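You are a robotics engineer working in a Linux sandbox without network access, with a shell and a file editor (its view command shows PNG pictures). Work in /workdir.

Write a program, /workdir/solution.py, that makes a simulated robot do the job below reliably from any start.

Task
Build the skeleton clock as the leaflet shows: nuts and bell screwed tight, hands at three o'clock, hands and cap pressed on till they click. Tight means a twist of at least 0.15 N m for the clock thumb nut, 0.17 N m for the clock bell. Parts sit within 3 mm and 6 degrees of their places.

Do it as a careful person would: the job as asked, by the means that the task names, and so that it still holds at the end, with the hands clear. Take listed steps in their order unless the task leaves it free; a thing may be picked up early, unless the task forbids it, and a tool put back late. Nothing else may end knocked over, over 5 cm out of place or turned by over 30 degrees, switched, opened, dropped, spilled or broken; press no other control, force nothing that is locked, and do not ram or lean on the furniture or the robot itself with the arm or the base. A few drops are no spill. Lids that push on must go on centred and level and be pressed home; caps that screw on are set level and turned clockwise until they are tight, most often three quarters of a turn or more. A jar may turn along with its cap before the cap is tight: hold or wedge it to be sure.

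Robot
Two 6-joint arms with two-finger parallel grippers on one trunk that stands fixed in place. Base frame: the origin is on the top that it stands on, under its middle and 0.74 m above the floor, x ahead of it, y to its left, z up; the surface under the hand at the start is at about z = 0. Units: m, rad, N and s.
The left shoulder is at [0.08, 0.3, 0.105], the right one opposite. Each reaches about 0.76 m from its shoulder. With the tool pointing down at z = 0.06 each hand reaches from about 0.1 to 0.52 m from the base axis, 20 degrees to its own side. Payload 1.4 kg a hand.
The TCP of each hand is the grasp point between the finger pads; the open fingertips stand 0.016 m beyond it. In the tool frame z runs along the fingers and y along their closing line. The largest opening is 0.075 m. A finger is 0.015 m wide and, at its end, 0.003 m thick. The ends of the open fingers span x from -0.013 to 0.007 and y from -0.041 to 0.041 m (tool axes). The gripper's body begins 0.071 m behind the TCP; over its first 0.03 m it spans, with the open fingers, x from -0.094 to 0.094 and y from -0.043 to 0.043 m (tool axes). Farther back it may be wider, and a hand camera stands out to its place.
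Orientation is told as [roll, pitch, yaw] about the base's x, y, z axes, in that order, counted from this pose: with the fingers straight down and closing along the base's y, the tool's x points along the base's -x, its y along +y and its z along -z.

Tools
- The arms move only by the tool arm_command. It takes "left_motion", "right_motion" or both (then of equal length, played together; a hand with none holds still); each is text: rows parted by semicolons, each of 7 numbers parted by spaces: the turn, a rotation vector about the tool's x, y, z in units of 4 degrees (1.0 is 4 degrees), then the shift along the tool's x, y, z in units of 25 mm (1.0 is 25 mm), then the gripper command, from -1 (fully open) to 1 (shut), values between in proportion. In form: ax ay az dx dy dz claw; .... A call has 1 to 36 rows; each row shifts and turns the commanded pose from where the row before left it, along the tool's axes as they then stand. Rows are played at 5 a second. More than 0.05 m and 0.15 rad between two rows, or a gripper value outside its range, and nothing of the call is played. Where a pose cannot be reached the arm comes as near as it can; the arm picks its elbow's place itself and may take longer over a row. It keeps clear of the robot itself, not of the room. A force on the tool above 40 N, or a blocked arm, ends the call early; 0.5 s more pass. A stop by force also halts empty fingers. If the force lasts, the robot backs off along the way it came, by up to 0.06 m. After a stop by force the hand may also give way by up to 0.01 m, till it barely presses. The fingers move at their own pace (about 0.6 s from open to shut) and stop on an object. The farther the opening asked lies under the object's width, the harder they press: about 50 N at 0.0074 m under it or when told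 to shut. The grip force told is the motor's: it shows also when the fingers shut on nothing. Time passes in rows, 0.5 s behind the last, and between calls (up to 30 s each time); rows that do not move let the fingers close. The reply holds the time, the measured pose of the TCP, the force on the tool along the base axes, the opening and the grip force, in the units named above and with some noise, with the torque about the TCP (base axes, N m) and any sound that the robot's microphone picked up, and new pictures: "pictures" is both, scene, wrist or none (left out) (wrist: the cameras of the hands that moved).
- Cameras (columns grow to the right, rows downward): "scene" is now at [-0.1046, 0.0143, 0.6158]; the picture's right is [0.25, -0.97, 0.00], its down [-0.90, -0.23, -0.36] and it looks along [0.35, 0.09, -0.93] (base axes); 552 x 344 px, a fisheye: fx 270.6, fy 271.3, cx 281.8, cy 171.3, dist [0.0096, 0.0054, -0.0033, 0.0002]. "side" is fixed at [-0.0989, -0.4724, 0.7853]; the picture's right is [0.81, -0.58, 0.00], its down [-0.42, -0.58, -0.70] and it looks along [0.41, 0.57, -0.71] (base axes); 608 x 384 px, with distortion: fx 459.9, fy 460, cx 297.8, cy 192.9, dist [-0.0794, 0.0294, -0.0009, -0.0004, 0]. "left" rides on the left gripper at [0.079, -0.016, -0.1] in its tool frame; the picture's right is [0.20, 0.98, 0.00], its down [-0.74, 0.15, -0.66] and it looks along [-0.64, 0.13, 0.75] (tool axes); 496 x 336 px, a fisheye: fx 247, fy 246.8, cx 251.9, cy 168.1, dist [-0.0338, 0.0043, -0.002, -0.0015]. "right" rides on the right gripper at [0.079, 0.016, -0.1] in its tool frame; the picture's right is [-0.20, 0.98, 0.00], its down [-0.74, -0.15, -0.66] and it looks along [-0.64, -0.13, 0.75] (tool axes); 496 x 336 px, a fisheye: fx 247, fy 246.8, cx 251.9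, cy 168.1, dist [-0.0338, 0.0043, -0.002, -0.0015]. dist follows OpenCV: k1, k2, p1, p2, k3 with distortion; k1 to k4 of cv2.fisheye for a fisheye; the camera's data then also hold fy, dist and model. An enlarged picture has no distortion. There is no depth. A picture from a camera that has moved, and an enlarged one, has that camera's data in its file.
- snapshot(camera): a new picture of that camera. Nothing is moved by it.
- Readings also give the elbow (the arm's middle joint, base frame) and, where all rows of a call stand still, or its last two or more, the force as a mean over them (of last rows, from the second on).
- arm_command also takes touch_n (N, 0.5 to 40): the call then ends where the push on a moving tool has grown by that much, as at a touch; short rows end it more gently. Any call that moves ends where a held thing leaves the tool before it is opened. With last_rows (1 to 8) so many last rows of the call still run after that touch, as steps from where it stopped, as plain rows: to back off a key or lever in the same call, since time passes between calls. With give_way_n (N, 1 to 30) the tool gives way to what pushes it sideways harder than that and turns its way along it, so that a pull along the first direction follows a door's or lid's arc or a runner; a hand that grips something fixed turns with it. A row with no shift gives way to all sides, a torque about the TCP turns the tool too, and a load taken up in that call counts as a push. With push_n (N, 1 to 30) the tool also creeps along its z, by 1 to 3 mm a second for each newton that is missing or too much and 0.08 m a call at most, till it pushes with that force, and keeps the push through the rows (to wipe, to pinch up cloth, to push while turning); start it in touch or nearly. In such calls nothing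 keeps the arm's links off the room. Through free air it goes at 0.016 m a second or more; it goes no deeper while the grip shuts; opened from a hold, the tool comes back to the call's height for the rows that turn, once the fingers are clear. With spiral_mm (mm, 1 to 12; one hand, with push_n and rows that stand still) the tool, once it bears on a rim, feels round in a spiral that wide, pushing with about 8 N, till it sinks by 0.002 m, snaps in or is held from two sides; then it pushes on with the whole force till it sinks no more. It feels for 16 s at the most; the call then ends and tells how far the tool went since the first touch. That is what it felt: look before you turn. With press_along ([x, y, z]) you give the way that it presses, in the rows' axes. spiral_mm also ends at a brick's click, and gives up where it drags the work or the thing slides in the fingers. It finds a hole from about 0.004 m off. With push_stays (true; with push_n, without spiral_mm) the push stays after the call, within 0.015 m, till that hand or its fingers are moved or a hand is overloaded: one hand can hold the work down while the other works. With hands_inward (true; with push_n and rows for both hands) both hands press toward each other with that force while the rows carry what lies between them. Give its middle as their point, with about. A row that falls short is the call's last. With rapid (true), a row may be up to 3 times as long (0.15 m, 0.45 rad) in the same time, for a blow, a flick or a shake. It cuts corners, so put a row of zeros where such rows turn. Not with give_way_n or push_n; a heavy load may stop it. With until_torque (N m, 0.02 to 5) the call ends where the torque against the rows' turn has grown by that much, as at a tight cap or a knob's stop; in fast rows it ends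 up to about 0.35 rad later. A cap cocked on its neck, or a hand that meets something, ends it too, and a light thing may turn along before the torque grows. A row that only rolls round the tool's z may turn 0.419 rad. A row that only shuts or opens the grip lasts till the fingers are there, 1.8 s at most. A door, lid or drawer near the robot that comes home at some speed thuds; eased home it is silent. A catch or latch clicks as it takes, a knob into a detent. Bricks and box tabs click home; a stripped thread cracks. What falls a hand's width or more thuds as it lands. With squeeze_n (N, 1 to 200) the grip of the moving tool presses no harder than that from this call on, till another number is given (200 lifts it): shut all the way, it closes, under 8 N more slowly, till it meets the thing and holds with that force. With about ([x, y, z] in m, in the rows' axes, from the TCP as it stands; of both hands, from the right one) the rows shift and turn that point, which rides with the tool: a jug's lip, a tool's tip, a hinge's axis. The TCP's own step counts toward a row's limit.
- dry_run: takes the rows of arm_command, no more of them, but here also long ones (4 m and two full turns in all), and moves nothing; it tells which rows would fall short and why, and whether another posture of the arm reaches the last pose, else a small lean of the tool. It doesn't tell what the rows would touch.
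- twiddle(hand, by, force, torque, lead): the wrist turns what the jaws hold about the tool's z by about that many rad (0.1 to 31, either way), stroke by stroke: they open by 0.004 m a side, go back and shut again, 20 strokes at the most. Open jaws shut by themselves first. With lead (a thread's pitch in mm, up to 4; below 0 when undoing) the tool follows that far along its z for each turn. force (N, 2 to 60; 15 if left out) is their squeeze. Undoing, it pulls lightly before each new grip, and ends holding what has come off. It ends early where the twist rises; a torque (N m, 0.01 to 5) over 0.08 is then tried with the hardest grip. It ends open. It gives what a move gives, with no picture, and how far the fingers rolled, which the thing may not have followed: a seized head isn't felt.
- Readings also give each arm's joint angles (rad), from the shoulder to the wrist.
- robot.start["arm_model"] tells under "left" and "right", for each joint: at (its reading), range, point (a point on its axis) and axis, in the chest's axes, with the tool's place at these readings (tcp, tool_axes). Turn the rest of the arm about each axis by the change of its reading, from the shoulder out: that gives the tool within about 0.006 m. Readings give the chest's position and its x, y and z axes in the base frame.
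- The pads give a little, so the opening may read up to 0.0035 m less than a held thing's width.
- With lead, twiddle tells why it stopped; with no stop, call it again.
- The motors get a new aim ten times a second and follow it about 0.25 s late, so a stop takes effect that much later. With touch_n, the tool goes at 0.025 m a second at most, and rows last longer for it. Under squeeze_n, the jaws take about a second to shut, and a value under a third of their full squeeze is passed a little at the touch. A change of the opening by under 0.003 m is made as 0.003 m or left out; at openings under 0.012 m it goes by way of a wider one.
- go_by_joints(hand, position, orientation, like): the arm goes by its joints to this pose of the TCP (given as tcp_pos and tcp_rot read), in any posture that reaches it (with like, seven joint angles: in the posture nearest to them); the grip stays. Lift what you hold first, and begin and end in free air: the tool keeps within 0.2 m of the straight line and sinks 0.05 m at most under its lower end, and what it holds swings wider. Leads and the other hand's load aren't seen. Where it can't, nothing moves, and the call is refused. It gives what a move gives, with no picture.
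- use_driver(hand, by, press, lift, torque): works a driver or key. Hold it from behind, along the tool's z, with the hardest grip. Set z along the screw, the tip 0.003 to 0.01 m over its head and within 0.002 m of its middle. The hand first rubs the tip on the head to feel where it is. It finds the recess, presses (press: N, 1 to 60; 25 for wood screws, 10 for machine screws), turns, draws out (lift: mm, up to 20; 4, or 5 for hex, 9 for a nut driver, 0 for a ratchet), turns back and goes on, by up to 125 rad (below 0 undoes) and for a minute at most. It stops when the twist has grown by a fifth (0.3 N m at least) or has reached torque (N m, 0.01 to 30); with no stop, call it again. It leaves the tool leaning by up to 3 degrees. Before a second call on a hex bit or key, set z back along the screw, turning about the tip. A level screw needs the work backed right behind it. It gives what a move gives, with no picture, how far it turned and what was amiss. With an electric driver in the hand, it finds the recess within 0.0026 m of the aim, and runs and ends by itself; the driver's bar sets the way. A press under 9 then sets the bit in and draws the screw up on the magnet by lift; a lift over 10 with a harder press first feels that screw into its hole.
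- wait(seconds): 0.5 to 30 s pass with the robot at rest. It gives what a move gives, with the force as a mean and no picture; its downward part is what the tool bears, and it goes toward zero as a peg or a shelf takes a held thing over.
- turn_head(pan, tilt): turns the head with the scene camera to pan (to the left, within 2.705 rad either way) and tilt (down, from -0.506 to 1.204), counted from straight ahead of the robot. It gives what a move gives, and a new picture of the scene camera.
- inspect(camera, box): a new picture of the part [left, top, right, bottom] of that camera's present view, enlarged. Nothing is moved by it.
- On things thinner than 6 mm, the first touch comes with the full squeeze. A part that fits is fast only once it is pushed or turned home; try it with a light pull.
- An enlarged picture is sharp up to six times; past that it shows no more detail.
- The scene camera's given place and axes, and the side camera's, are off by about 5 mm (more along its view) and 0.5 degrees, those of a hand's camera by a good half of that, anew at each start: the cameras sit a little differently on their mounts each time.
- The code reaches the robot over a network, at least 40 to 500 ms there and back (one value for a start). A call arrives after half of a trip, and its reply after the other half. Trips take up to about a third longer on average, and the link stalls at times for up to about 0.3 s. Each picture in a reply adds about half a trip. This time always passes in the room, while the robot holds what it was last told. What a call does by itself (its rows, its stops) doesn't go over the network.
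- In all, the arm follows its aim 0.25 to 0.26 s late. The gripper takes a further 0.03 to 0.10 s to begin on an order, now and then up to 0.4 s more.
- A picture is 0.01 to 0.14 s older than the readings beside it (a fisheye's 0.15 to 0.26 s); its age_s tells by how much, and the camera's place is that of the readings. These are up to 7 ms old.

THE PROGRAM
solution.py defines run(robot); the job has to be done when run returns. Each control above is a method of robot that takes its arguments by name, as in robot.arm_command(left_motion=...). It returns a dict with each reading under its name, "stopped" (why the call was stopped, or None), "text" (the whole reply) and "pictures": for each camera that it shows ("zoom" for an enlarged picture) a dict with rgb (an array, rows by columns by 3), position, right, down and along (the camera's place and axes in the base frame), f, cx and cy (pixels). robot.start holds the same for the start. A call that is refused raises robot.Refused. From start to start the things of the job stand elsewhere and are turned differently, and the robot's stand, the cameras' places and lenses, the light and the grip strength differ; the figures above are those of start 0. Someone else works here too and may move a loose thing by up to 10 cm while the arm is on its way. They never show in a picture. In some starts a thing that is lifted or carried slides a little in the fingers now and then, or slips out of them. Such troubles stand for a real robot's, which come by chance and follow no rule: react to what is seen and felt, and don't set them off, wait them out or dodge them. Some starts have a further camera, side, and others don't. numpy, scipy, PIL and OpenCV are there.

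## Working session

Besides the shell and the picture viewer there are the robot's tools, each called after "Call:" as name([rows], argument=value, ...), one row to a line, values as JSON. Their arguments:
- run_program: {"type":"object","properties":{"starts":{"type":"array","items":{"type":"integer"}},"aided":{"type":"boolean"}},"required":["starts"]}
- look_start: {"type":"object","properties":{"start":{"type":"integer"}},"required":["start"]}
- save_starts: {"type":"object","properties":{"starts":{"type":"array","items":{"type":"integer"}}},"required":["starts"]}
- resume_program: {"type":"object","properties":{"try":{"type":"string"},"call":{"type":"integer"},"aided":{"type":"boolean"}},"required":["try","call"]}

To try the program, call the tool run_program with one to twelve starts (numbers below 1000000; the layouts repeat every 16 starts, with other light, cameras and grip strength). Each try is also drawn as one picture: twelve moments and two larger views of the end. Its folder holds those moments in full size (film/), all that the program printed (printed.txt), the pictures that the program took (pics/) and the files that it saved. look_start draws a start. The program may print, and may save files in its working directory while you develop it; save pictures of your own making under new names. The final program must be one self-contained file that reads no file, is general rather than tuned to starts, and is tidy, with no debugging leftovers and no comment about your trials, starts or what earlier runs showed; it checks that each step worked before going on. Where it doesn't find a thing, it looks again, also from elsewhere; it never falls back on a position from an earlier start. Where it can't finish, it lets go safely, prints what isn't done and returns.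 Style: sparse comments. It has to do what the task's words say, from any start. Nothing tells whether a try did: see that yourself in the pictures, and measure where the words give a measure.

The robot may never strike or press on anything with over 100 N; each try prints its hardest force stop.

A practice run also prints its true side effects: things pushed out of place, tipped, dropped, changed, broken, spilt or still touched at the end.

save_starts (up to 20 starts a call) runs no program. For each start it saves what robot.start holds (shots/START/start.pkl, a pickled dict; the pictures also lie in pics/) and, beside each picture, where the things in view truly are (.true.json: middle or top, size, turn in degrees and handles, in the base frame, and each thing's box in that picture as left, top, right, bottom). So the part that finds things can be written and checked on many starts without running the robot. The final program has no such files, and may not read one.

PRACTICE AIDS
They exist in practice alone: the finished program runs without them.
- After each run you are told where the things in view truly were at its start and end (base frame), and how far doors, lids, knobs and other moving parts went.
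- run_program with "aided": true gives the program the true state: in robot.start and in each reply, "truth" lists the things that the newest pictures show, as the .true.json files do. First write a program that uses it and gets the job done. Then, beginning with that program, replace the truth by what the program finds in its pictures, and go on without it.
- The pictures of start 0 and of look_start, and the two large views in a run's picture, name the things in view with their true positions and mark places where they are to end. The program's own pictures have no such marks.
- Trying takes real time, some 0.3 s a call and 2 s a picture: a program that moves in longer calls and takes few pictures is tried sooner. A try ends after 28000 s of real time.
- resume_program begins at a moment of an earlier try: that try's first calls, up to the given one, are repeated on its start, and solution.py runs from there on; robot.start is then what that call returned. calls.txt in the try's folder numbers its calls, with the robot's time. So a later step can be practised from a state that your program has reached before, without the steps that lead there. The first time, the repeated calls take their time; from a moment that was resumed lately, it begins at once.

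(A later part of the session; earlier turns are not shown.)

```bash
cd /workdir; ls; wc -l src/*.py
```

```text
__pycache__
b1.py
b2.py
ba1.pkl
ba1.py
ba2.pkl
ba2.py
ba3.pkl
ba3.py
ba4.py
bases.pkl
dbg.py
dev.py
exp.py
f1.pkl
f1.py
f10.py
f11.py
f2.py
f3.py
f4.py
f5.py
f6.pkl
f6.py
f7.py
f8.py
f9.py
fits.py
g2.py
g3.py
g4.py
g5.py
g6.py
g_parts.py
g_plate.py
geo1.py
h1.py
h2.py
harness.py
kin.py
lab.py
mont.py
mos.py
off.py
p1.py
pics
runs
shots
sol_main.py
solution.py
src
start0
t1.py
t2.py
t3.py
t4.py
t5.py
t6.py
truth.py
v
vis0.py
   87 src/a_geometry.py
  104 src/b_shapes.py
  172 src/c_parts.py
  171 src/d_vision.py
   65 src/d_vision2.py
  272 src/e_arm.py
  212 src/f_bench.py
  251 src/g_hands.py
  101 src/h_build.py
 1435 total
```

```bash
cd /workdir; for s in 0 3; do echo == $s; grep -v -E '_base|_hold|miss|_locate|shut' runs/020_start$s/out.txt | cut -c1-220 | tail -70; done
```

```text
== 0
   bare [130.  20.   0.] 1048 0.198
   bare [355. 305.   0.] 1048 1.0
   bare [340. 365.   0.] 1048 0.998
   bare [355. 335.   0.] 1048 0.998
   bare [340. 395.   0.] 1048 1.0
   bare [100.  20.   0.] 1048 0.24
   bare [250. 515.   0.] 1048 0.299
   bare [325. 335.   0.] 1048 0.999
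Trying again: there is no way to take the anchor.
plan anchor [302. 342.  21.] 0.76 tilt 68 merit 0.0 0.0
   bare [130.  20.   0.] 1048 0.169
   bare [355. 305.   0.] 1048 1.0
   bare [340. 365.   0.] 1048 0.999
   bare [355. 335.   0.] 1048 0.999
   bare [340. 395.   0.] 1048 1.0
   bare [100.  20.   0.] 1048 0.229
   bare [370. 275.   0.] 1048 0.768
   bare [250. 515.   0.] 1048 0.314
   bare [115.   5.   0.] 1048 0.0
Trying again: the anchor is not where it was.
plan anchor [319. 348.  21.] 0.74 tilt 59 merit 0.0 0.0
   bare [355. 305.   0.] 1048 1.0
   bare [115.  20.   0.] 1048 0.221
   bare [340. 365.   0.] 1048 0.997
   bare [355. 335.   0.] 1048 0.999
   bare [340. 395.   0.] 1048 1.0
   bare [370. 275.   0.] 1048 0.7
   bare [250. 515.   0.] 1048 0.344
   bare [325. 335.   0.] 1048 0.996
Trying again: there is no way to take the anchor.
plan anchor [319. 348.  21.] 0.74 tilt 59 merit 0.5 lean 0.40
Trying again: the anchor is not where it was.
plan anchor [299. 331.  21.] 0.79 tilt 67 merit 0.0 0.0
   bare [130.  20.   0.] 1048 0.18
   bare [355. 305.   0.] 1048 1.0
   bare [340. 365.   0.] 1048 0.999
   bare [355. 335.   0.] 1048 0.997
   bare [340. 395.   0.] 1048 1.0
   bare [100.  20.   0.] 1048 0.175
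   bare [370. 275.   0.] 1048 0.701
   bare [250. 515.   0.] 1048 0.328
   bare [115.   5.   0.] 1048 0.0
Trying again: the anchor is not where it was.
plan anchor [313. 356.  18.] 0.74 tilt 68 merit 0.0 0.0
   bare [130.  20.   0.] 1048 0.192
   bare [355. 305.   0.] 1048 1.0
   bare [340. 365.   0.] 1048 0.997
   bare [355. 335.   0.] 1048 0.999
   bare [340. 395.   0.] 1048 1.0
   bare [100.  20.   0.] 1048 0.214
   bare [250. 515.   0.] 1048 0.342
   bare [325. 335.   0.] 1048 1.0
Trying again: there is no way to take the anchor.
plan anchor [313. 356.  18.] 0.74 tilt 68 merit 0.0 0.0
   bare [130.  20.   0.] 1048 0.187
   bare [355. 305.   0.] 1048 1.0
   bare [340. 365.   0.] 1048 0.999
   bare [355. 335.   0.] 1048 0.997
   bare [340. 395.   0.] 1048 1.0
   bare [100.  20.   0.] 1048 0.22
   bare [370. 275.   0.] 1048 0.697
   bare [250. 515.   0.] 1048 0.352
   bare [115.   5.   0.] 1048 0.0
Trying again: the anchor is not where it was.
Traceback (most recent call last):
  File "solution.py", line 9, in run
    b.fit(part,seat,rise);dbg.save(b,'%02d'%(i+1))
    ~~~~~^^^^^^^^^^^^^^^^
  File "S", line 1430, in fit
S.Lost: the anchor is not fitted
== 3
   0201_seated brass  0.76/304 [0.6 -0.5 -0.2 0.0 -0.2 0.0] tilt0
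== checkpoint 02 201 t=331 cpu=98
plan copper wheel [158. 312.  18.] 0.71 tilt 1 merit 0.2 lean -0.40
Trying again: the copper wheel is not where it was.
plan copper wheel [158. 314.  17.] 0.66 tilt 1 merit 0.19 lean -0.40
   bare [130.  20.   0.] 889 0.0
Trying again: there is no clear way.
plan copper wheel [158. 314.  17.] 0.66 tilt 1 merit 0.1 lean -0.40
   bare [130.  20.   0.] 889 0.0
   241 set down tip [125.1 23.4 32.3] lag [-0.0 0.0 -0.0] F [1.3 -0.6 0.0] M [0.02 0.01 -0.02] gap 14.9 stopped in row 3 (left hand): the force 
plan copper wheel [130.  22.  20.] 0.67 tilt 1 merit 0.9 lean 0.10
   271 entered 0.6 tip [323.1 96.3 82.9] lag [-1.0 -0.3 0.8] F [2.2 -1.2 0.4] M [0.06 0.03 0.00] gap 15.1 
   272 lowered 1.3 tip [323.4 96.7 53.5] lag [-2.3 -1.2 2.1] F [-0.8 -0.4 2.6] M [0.06 -0.03 0.03] gap 15.1 
   0277_seated copper 0.84/318 [0.3 -0.2 0.2 -0.0 0.1 0.0] tilt0
== checkpoint 03 277 t=430 cpu=113
plan escape wheel [181. 508.  19.] 0.69 tilt 1 merit 0.95 lean 0.25
   306 entered 2.0 tip [345.3 122.7 94.7] lag [-0.0 -0.0 -0.0] F [-1.0 0.1 -1.1] M [-0.01 -0.03 0.02] gap 14.3 stopped in row 2 (left hand): the force 
   308 lowered 0.7 tip [345.0 122.2 58.3] lag [-0.7 0.5 3.2] F [1.6 -1.9 8.4] M [0.04 0.07 0.10] gap 14.3 
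   0313_seated escape 0.73/225 [0.3 0.1 -0.3 0.1 -0.5 -0.0] tilt0
== checkpoint 04 313 t=475 cpu=116
plan anchor [115. 182.  20.] 0.82 tilt 1 merit 0.46 lean -0.05
   335 entered 0.2 tip [375.9 122.9 92.1] lag [1.2 -1.5 -0.3] F [6.9 -3.6 0.9] M [0.07 0.04 0.01] gap 12.7 
   337 lowered -0.4 tip [375.3 122.2 56.5] lag [1.1 -3.5 1.7] F [-2.2 0.3 2.1] M [0.07 0.01 0.01] gap 12.7 
   0342_seated anchor 0.78/305 [0.7 -0.2 -0.2 -0.1 0.5 -0.1] tilt0
== checkpoint 05 342 t=518 cpu=120
plan pillar [256. 335.  28.] 0.7 tilt 1 merit 0.84 lean 0.25
   365 entered -0.4 tip [382.2 68.8 111.0] lag [-2.6 2.1 0.4] F [5.2 -5.5 3.1] M [0.01 0.08 -0.10] gap 15.9 
   367 lowered -0.1 tip [382.6 69.1 60.3] lag [-1.8 2.4 3.5] F [-1.3 -0.4 3.2] M [0.12 0.09 0.01] gap 15.9 
   0372_seated pillar 0.81/278 [0.6 0.4 0.2 0.1 0.2 0.0] tilt0
== checkpoint 06 372 t=557 cpu=124
plan pillar [346. 343.  30.] 0.73 tilt 0 merit 0.94 lean 0.25
   394 entered 0.5 tip [381.1 176.7 112.0] lag [-1.5 -0.9 2.2] F [4.2 -0.9 2.1] M [0.06 0.08 0.07] gap 16.7 
   395 lowered 1.8 tip [380.9 177.4 62.3] lag [-1.5 -1.7 4.1] F [-0.2 -0.4 2.9] M [0.05 0.06 0.04] gap 16.7 
   0400_seated pillar 0.83/238 [0.7 0.2 -0.4 -0.2 0.3 -0.0] tilt0
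== checkpoint 07 400 t=593 cpu=126
plan pillar [444. 247.  18.] 0.83 tilt 1 merit 0.94 lean 0.25
   423 entered -0.4 tip [231.6 67.1 109.7] lag [-1.6 0.1 2.5] F [3.3 -3.6 2.5] M [0.08 0.02 0.04] gap 15.9 
   424 lowered 1.5 tip [231.0 68.5 60.7] lag [-3.4 0.1 4.5] F [-1.3 -1.3 6.8] M [0.16 0.00 0.09] gap 15.9 
   0429_seated pillar 0.83/275 [-0.5 -1.0 -0.0 0.2 0.4 0.0] tilt0
== checkpoint 08 429 t=631 cpu=131
plan pillar [ 111. -167.   37.] 0.76 tilt 12 merit 0.89 lean 0.40
   STOP (0, 0, None) 34.8 q [ 1.5   0.68  0.69  1.52  1.74 -0.09] elbow 57.0 tip [ 116. -135.  164.] goal [ 1.55  0.7   0.99  1.17  1.78 -0.1 ] least 46 [[0.0731, 0.1149, 0.311]]
Trying again: a pose is out of reach.
plan pillar [ 111. -167.   37.] 0.76 tilt 12 merit 0.8 lean 0.55
Trying again: the pillar is not where it was.
plan pillar [ 122. -149.   26.] 0.69 tilt 53 merit 0.88 lean 0.25
Trying again: the pillar is not where it was.
plan pillar [ 222. -184.   26.] 0.75 tilt 55 merit 0.89 lean 0.25
Trying again: the pillar is not where it was.
plan pillar [ 231. -183.   25.] 0.72 tilt 54 merit 0.89 lean 0.25
Trying again: the pillar is not where it was.
plan pillar [ 231. -183.   25.] 0.69 tilt 55 merit 0.89 lean 0.25
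Trying again: the pillar is not where it was.
plan pillar [ 231. -182.   25.] 0.67 tilt 54 merit 0.89 lean 0.25
Trying again: the pillar is not where it was.
plan pillar [ 231. -182.   25.] 0.69 tilt 54 merit 0.89 lean 0.25
Trying again: the pillar is not where it was.
plan pillar [ 226. -187.   24.] 0.71 tilt 55 merit 0.7 lean 0.25
Trying again: the pillar is not where it was.
plan pillar [346. 264.   6.] 0.65 tilt 92 merit 0.0 0.0
plan pillar [346. 264.   6.] 0.65 tilt 88 merit 0.48 lean 1.00
Trying again: the clock does not show where it was.
Traceback (most recent call last):
  File "solution.py", line 9, in run
    b.fit(part,seat,rise);dbg.save(b,'%02d'%(i+1))
    ~~~~~^^^^^^^^^^^^^^^^
  File "S", line 1420, in fit
  File "S", line 1264, in recover
  File "S", line 1273, in park_part
S.Lost: there is no room to put the pillar down
```

```bash
cd /workdir; cat src/a_geometry.py src/b_shapes.py src/c_parts.py
```

```text
"""Builds the skeleton clock. Lengths are in mm, angles in rad, poses are 4 x 4 matrices."""
from itertools import islice, product

import cv2
import numpy as np
from scipy.optimize import least_squares
from scipy.spatial import cKDTree
from scipy.spatial.distance import cdist

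inv, norm, deg = np.linalg.inv, np.linalg.norm, np.radians
UP = np.array([0., 0., 1.])
DOWN = np.diag([-1., 1., -1., 1.])


class Trouble(Exception):
    """A try at a step did not work."""


class Lost(Exception):
    """A step cannot be done."""


# ---------------------------------------------------------------- geometry

def pose(place=(0, 0, 0), turn=(0, 0, 0)):
    M = np.eye(4)
    M[:3, :3] = cv2.Rodrigues(np.array(turn, float))[0]
    M[:3, 3] = place
    return M


def at(x, y, z=0., yaw=0.):
    return pose((x, y, z), (0, 0, yaw))


def raised(M, by):
    return at(0, 0, by) @ M


def axes_pose(place, x, y, z):
    u, _, v = np.linalg.svd(np.array([x, y, z], float).T)
    M = pose(place)
    M[:3, :3] = u @ v
    return M


def turn_of(M):
    return cv2.Rodrigues(np.ascontiguousarray(M[:3, :3]))[0].ravel()


def twist(M):
    return np.r_[M[:3, 3], turn_of(M)]


def carry(M, points):
    return np.asarray(points) @ M[:3, :3].T + M[:3, 3]


def wrap(angle):
    return (angle + np.pi) % (2 * np.pi) - np.pi


def circle(count):
    return np.linspace(0, 2 * np.pi, count, endpoint=False)


def yaw_of(M):
    return np.arctan2(M[1, 0], M[0, 0])


def tilt_of(M):
    return np.arccos(np.clip(M[2, 2], -1, 1))


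def apart(A, B):
    return norm(A[:2, 3] - B[:2, 3])


def level(M, z=None):
    return at(M[0, 3], M[1, 3], M[2, 3] if z is None else z, yaw_of(M))


def tool_at(tip, yaw, lean=0.):
    """The TCP's pose with the fingertips at tip; a lean points them away from the camera's side."""
    return at(*tip, yaw) @ pose(turn=(0, -lean, 0)) @ DOWN @ at(0, 0, -TIP)


# ---------------------------------------------------------------- shapes

class Shape:
    """A thing's edges (point, tangent, is it a printed line), its turned walls and its solid bulk."""

    def __init__(self, step=1.):
        self.step = step
        self.edges = np.zeros((0, 7))
        self.walls = np.zeros((0, 6))
        self.rods = np.zeros((0, 5))
        self.blocks = np.zeros((0, 6))

    def spread(self, length, least):
        n = max(least, int(length / self.step))
        return (np.arange(n) + .5) / n

    def ring(self, r, z, x=0., y=0., printed=False):
        a = 2 * np.pi * self.spread(2 * np.pi * min(r, 3.5 * r ** .5), 20)
        c, s, one = np.cos(a), np.sin(a), np.ones_like(a)
        self.edges = np.vstack([self.edges, np.c_[x + r * c, y + r * s, z * one, -s, c, 0 * one, printed * one]])
        return self

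    def path(self, corners, z=None):
        corners = np.array([c if z is None else (*c, z) for c in corners], float)
        for a, b in zip(corners, corners[1:]):
            t = self.spread(norm(b - a), 2)[:, None]
            rows = np.c_[a + t * (b - a), np.tile((b - a) / norm(b - a), (len(t), 1)), 0 * t]
            self.edges = np.vstack([self.edges, rows])
        return self

    def rectangle(self, x0, x1, y0, y1, z):
        return self.path([(x0, y0), (x1, y0), (x1, y1), (x0, y1), (x0, y0)], z)

    def wall(self, profile, x=0., y=0.):
        for (r0, z0), (r1, z1) in zip(profile, profile[1:]):
            t = self.spread(np.hypot(r1 - r0, z1 - z0), 2)
            one = np.ones_like(t)
            rows = np.c_[x * one, y * one, r0 + t * (r1 - r0), z0 + t * (z1 - z0), (z1 - z0) * one, (r0 - r1) * one]
            self.walls = np.vstack([self.walls, rows])
        return self

    def rod(self, r, z0, z1, x=0., y=0.):
        self.rods = np.vstack([self.rods, [x, y, r, z0, z1]])
        return self

    def tube(self, r, z0, z1, x=0., y=0.):
        return self.rod(r, z0, z1, x, y).wall([(r, z0 + .7), (r, z1 - .7)], x, y)

    def block(self, x0, x1, y0, y1, z0, z1):
        self.blocks = np.vstack([self.blocks, [x0, y0, z0, x1, y1, z1]])
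        return self

    def add(self, other, M, edges=False):
        """Takes in the bulk, and if asked the edges, of an upright shape at M."""
        for x, y, r, z0, z1 in other.rods:
            x, y, z = carry(M, (x, y, z0))
            self.rod(r, z, z + z1 - z0, x, y)
        self.blocks = np.vstack([self.blocks, other.blocks + np.tile(M[:3, 3], 2)])
        if edges:
            e = other.edges
            self.edges = np.vstack([self.edges, np.c_[carry(M, e[:, :3]), e[:, 3:6] @ M[:3, :3].T, e[:, 6]]])
        return self

    def skin(self):
        """Points spread over the bulk's top and rim."""
        points = []
        for x, y, r, z0, z1 in self.rods:
            for ring in np.arange(r, 0, -5):
                a = np.linspace(0, 2 * np.pi, int(1.5 * ring) + 5)[1:]
                for z in np.linspace(z0, z1, int((z1 - z0) / 10) + 2) if ring == r else (z1,):
                    points.append(np.c_[x + ring * np.cos(a), y + ring * np.sin(a), z + 0 * a])
        for x0, y0, _, x1, y1, z in self.blocks:
            x, y = np.meshgrid(np.linspace(x0, x1, int((x1 - x0) / 7) + 2), np.linspace(y0, y1, int((y1 - y0) / 7) + 2))
            points.append(np.c_[x.ravel(), y.ravel(), np.full(x.size, z)])
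        return np.vstack(points)

    def hides(self, points, eye):
        """Which points have some of this shape between them and the eye."""
        ray = (eye - points)[:, None] + 1e-9
        points = points[:, None]
        x, y, r, z0, z1 = self.rods.T
        a, b = (z0 + .15 - points[..., 2]) / ray[..., 2], (z1 - .15 - points[..., 2]) / ray[..., 2]
        t0, t1 = np.maximum(np.minimum(a, b), 0), np.minimum(np.maximum(a, b), 1)
        qx, qy = points[..., 0] - x, points[..., 1] - y
        t = np.clip(-(qx * ray[..., 0] + qy * ray[..., 1]) / (ray[..., :2] ** 2).sum(2), t0, np.maximum(t0, t1))
        hidden = ((t1 > t0) & (np.hypot(qx + t * ray[..., 0], qy + t * ray[..., 1]) < r - .1)).any(1)
        a, b = (self.blocks[:, :3] + .1 - points) / ray, (self.blocks[:, 3:] - .1 - points) / ray
        t0, t1 = np.maximum(np.minimum(a, b).max(2), 0), np.minimum(np.maximum(a, b).min(2), 1)
        return hidden | (t1 > t0).any(1)

    def outline(self, eye):
        """The edges and wall contours that are seen from eye."""
        x, y, r, z, out, up = self.walls.T
        cosine = (r - up * (eye[2] - z) / out) / (np.hypot(eye[0] - x, eye[1] - y) + 1e-9)
        rows = [self.edges]
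        for side in (1, -1):
            a = np.arctan2(eye[1] - y, eye[0] - x) + side * np.arccos(np.clip(cosine, -1, 1))
            points = np.c_[x + r * np.cos(a), y + r * np.sin(a), z]
            along = np.cross(np.c_[out * np.cos(a), out * np.sin(a), up], eye - points)
            rows.append(np.c_[points, along / norm(along, axis=1)[:, None], 0 * z][abs(cosine) < 1])
        rows = np.vstack(rows)
        return rows[~self.hides(rows[:, :3], eye)]


TIP = 16.
STUDS = [(85, -55), (85, 55), (-65, -55), (-65, 55)]
PINS = {'barrel': (-42.6, 0, 18), 'brass wheel': (0, 0, 88), 'copper wheel': (27.4, -27.3, 36),
        'escape wheel': (48.6, 0, 41), 'anchor': (79, 0, 41)}
DECK = 25.


def base_shape():
    s = Shape(2.).rectangle(-78, 98, -66, 66, 0).block(-78, 98, -66, 66, -4, 0).block(-88, 165, -81, 81, -DECK, -4)
    for (x, y, top), mark in zip(PINS.values(), (33.8, 29.85, 25.8, 19.3, 0)):
        s.ring(8, 0, x, y).tube(2.5, 0, top - 3, x, y).rod(1.6, 0, top, x, y)
        if mark:
            s.ring(mark, 0, x, y, printed=True)
    for x, y in STUDS:
        s.tube(2.8, 0, 45, x, y).rod(2.8, 45, 57, x, y)
    return s.tube(5.9, 2, 33, 130).rod(5.9, -4, 44, 130)


def plate_shape():
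    s = Shape(2.).rectangle(-78, 98, -66, 66, 3).rectangle(-64, -12, -44, 44, 3).rectangle(12, 72, -44, 44, 3)
    for x, y, r in [(x, y, 3.75) for x, y in STUDS] + [(0, 0, 3.15), (0, 30, 2.8), (0, -30, 2.8)]:
        s.ring(r, 3, x, y)
    for bar in ((-78, 98, 44, 66), (-78, 98, -66, -44), (-78, -64, -44, 44), (-12, 12, -44, 44), (72, 98, -44, 44)):
        s.block(*bar, 0, 3)
    return s


def barrel_shape():
    s = Shape().ring(2.9, 16).ring(8, 16).ring(25, 15.35).ring(26, 14.2)
    return s.tube(26, 2.6, 14.2).rod(25, 14, 15.35).rod(33, 0, 2.6)


def wheel_shape(height, face, rim, teeth, bush=0):
    s = Shape(.8).ring(2.95, height).ring(7.82, height).ring(rim, face).ring(7.82, face)
    s.tube(7.82, face, height).rod(teeth, face - 2.6, face - .1).rod(9, 0, face - 1)
    return s.ring(bush, height) if bush else s


def anchor_shape():
    s = Shape(.8).ring(2.95, 42).ring(7, 42).ring(2.95, 0).ring(7, 0).tube(7, 0, 42)
    for k in (1, -1):
        s.path([(x, k * y) for x, y in ((3, 6.6), (-6.1, 25), (-13.9, 25), (-18.8, 19.6), (-8.3, 21), (-3.2, 6.3))], 30.4)
        for x, y in ((-1.5, 9), (-3.2, 13.5), (-5, 18), (-7, 22.5), (-11, 23), (-15, 21.5)):
            s.rod(2.5, 27.5, 30.3, x, k * y)
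    return s


def pillar_shape():
    s = Shape(.8).ring(3.45, 44).ring(9, 44).ring(9, 40).ring(3.45, 0).ring(9, 0).ring(9, 4)
    return s.tube(7, 6, 38).tube(9, 0, 4).tube(9, 40, 44).rod(7, 0, 44)


def nut_shape():
    return Shape(.7).ring(3.4, 14).ring(11.04, 14).ring(7.5, 0).rod(7.5, 0, 4).tube(12, 4, 13).rod(11, 4, 14)


def hand_shape(length, width):
    s = Shape(.7).ring(2.83, 10).ring(8, 10).ring(8, 0).tube(8, 0, 10)
    s.path([(7.8, 1.9), (.715 * length, width), (length, 0), (.715 * length, -width), (7.8, -1.9)], 1)
    for x in np.arange(9, length, 3):
        s.rod(1.2, 0, .9, x)
    return s


def bell_shape():
    s = Shape(.8).ring(26.2, 0).wall([(26.2, 0), (25.7, 7), (21.3, 13.6)]).ring(21.1, 14.1).rod(25.4, 0, 7).rod(20.9, 0, 14)
    s.ring(8.05, 19.1).tube(8.05, 19.1, 29).ring(8.5, 32.2).rod(8.2, 29, 32.3).rod(5, 32, 35)
    return s.wall([(8.5, 32.2), (1, 40.2)]).ring(1, 40.2).rod(.9, 32, 40)


def dial_shape(hours=12):
    s = Shape().ring(3.15, 17).ring(10.45, 17).ring(10.45, 8.1).tube(10.45, 8.1, 17).ring(48, 8.1)
    s.rod(48, 6, 8.1).rod(2.5, 0, 6, 0, 30).rod(2.5, 0, 6, 0, -30)
    for way, side in product(circle(hours), (.55, -.55)):
        s.path(carry(at(0, 0, 8.1, way), [(40.2, side, 0), (43.8, side, 0)]))
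    return s.ring(44.44, 8.1, printed=True) if hours else s


def cap_shape():
    a = np.linspace(0, 1.4, 30)
    return Shape(.5).ring(6.9, 0).tube(6.9, 0, 10).wall(list(zip(6.9 * np.cos(a), 10 + 6 * np.sin(a)))).rod(3, 0, 15.4)


def leaflet_shape():
    return Shape(6.).path([(0, -214, 1), (0, 214, 1), (149, 214, 266), (149, -214, 266), (0, -214, 1)])


def fingers_shape(gap):
    s = Shape(.6)
    for k in (1, -1):
        for line in ([(6.2, 3.26, 13.3), (6.2, 7.16, -8.9)], [(6.2, 7.66, -11.9), (6.2, 11.06, -20.4)],
                     [(6.1, .2, 14.65), (6.1, .9, 14.65)], [(6.2, 1.2, 15.3), (6.2, 2.2, 15.3)],
                     [(5.1, 0, 14.65), (-1.3, 0, 14.65)]):
            s.path([(x, k * (gap / 2 + y), z) for x, y, z in line])
    return s


class Part:
    """A kind of part. It is gripped across width, with the fingertips at grip over its foot.
    Its colour shows on the ring (radius, height). It is looked for turns ways round, or by a rough shape."""

    def __init__(self, name, shape, width, grip, colour, ring, count=1, turns=1, rough=None):
        self.name, self.shape, self.width, self.grip = name, shape, width, grip
        self.colour, self.patch, self.count, self.turns = colour, Shape(3.).ring(*ring).edges[:, :3], count, turns
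        self.skin, self.rough, self.keyed = shape.skin(), rough or shape, turns > 1 or rough is not None
        self.height, self.radius = self.skin[:, 2].max(), norm(self.skin[:, :2], axis=1).max()

    def doubt(self, shift, lift, tilt):
        return shift, shift, lift, tilt, tilt, .15 if self.keyed else 1e-4

    def grasp(self, yaw, lean):
        """The TCP's pose in the part's axes."""
        height = self.grip + 4 * np.cos(lean) + 6.5 * abs(np.sin(lean))
        return tool_at((0, 0, height), yaw, lean) @ at(0, 0, 4)

    def stances(self, tipped=False):
        """Its poses on the bench: the usual ones, or those tipped or lying."""
        stances = []
        for tilt in (.2, .42, .66, .95, 1.25, np.pi / 2) if tipped else (0, .14) if self is DIAL else (0,):
            for way, yaw in product(circle(int(18 * np.sin(tilt) + 4) if tilt else 1), circle(self.turns)):
                M = at(0, 0, 0, way) @ pose(turn=(tilt, 0, 0)) @ at(0, 0, -self.height / 2, yaw)
                stances.append(raised(M, 3 - carry(M, self.skin)[:, 2].min()))
        return stances


BARREL = Part('barrel', barrel_shape(), 52, 5, 'brass', (16, 15.2))
BRASS = Part('brass wheel', wheel_shape(34, 20.5, 25, 30, 6.57), 15.6, 23.5, 'brass', (26.5, 20.5))
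COPPER = Part('copper wheel', wheel_shape(38, 25.5, 21, 26, 6.57), 15.6, 28, 'copper', (22.5, 25.5))
ESCAPE = Part('escape wheel', wheel_shape(42, 30.5, 14.5, 19.5), 15.6, 33, 'steel', (15.6, 30.5))
ANCHOR = Part('anchor', anchor_shape(), 14, 33, 'blue', (4, 28), turns=12)
PILLAR = Part('pillar', pillar_shape(), 18, 34, 'brass', (3, 24), count=4)
PLATE = Part('front plate', plate_shape(), 24, -4, 'brass', (8, 3), turns=24)
NUT = Part('thumb nut', nut_shape(), 24, 4, 'brass', (7, 10), count=4)
BELL = Part('bell', bell_shape(), 16.5, 22, 'steel', (15, 14))
DIAL = Part('dial', dial_shape(), 21, 10, 'steel', (20, 8), rough=dial_shape(0))
HOUR = Part('hour hand', hand_shape(30, 5.25), 16, 2.5, 'black', (5, 7), turns=16)
MINUTE = Part('minute hand', hand_shape(44, 3.2), 16, 2.5, 'black', (5, 7), turns=24)
CAP = Part('cap', cap_shape(), 14, 2, 'brass', (4, 8))
LOOSE = [BARREL, BRASS, COPPER, ESCAPE, ANCHOR, PILLAR, NUT, BELL, DIAL, HOUR, MINUTE, CAP]


class Gripper:
    """The gripper's bulk in tool axes, at one opening."""
    LEVELS = [-62, -49, -37, -25, -7, 7, 16]
    BACK = [-94, -92, -58, -42, -24, -13, -6]
    THICK = [36, 34, 22, 14, 7.5, 4.5, 3]

    def __init__(self, gap):
        self.half = gap / 2
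        wide = max(50, self.half + 36)
        self.boxes = np.array([(-96, -wide, -90, 9, wide, -62), (-96, -36, -270, -10, 36, -90), (-10, -30, -135, 100, 30, -84)])

    def finger_distance(self, points):
        x, y, z = np.moveaxis(points, -1, 0)
        y = abs(y) - self.half
        dx = np.maximum(.75 * (np.interp(z, self.LEVELS, self.BACK) - x), x - 7)
        dy = np.maximum(-y, .9 * (y - np.interp(z, self.LEVELS, self.THICK)))
        return np.maximum(np.maximum(dx, dy), np.maximum(z - TIP, -62 - z))

    def distance(self, points):
        outside = np.maximum(self.boxes[:, :3] - points[:, None], points[:, None] - self.boxes[:, 3:]).max(2)
        return np.minimum(self.finger_distance(points), outside.min(1))

    def lowest(self, tool):
        """The height of the body's lowest corner."""
        return tool[2, 3] + np.minimum(self.boxes[:, :3] * tool[2, :3], self.boxes[:, 3:] * tool[2, :3]).sum(1).min()

    def hides(self, points, eye):
        shares = np.linspace(.01, .85, 50)[:, None] ** 1.3
        return (self.finger_distance(points[:, None] + shares * (eye - points)[:, None]) < .6).any(1)
```

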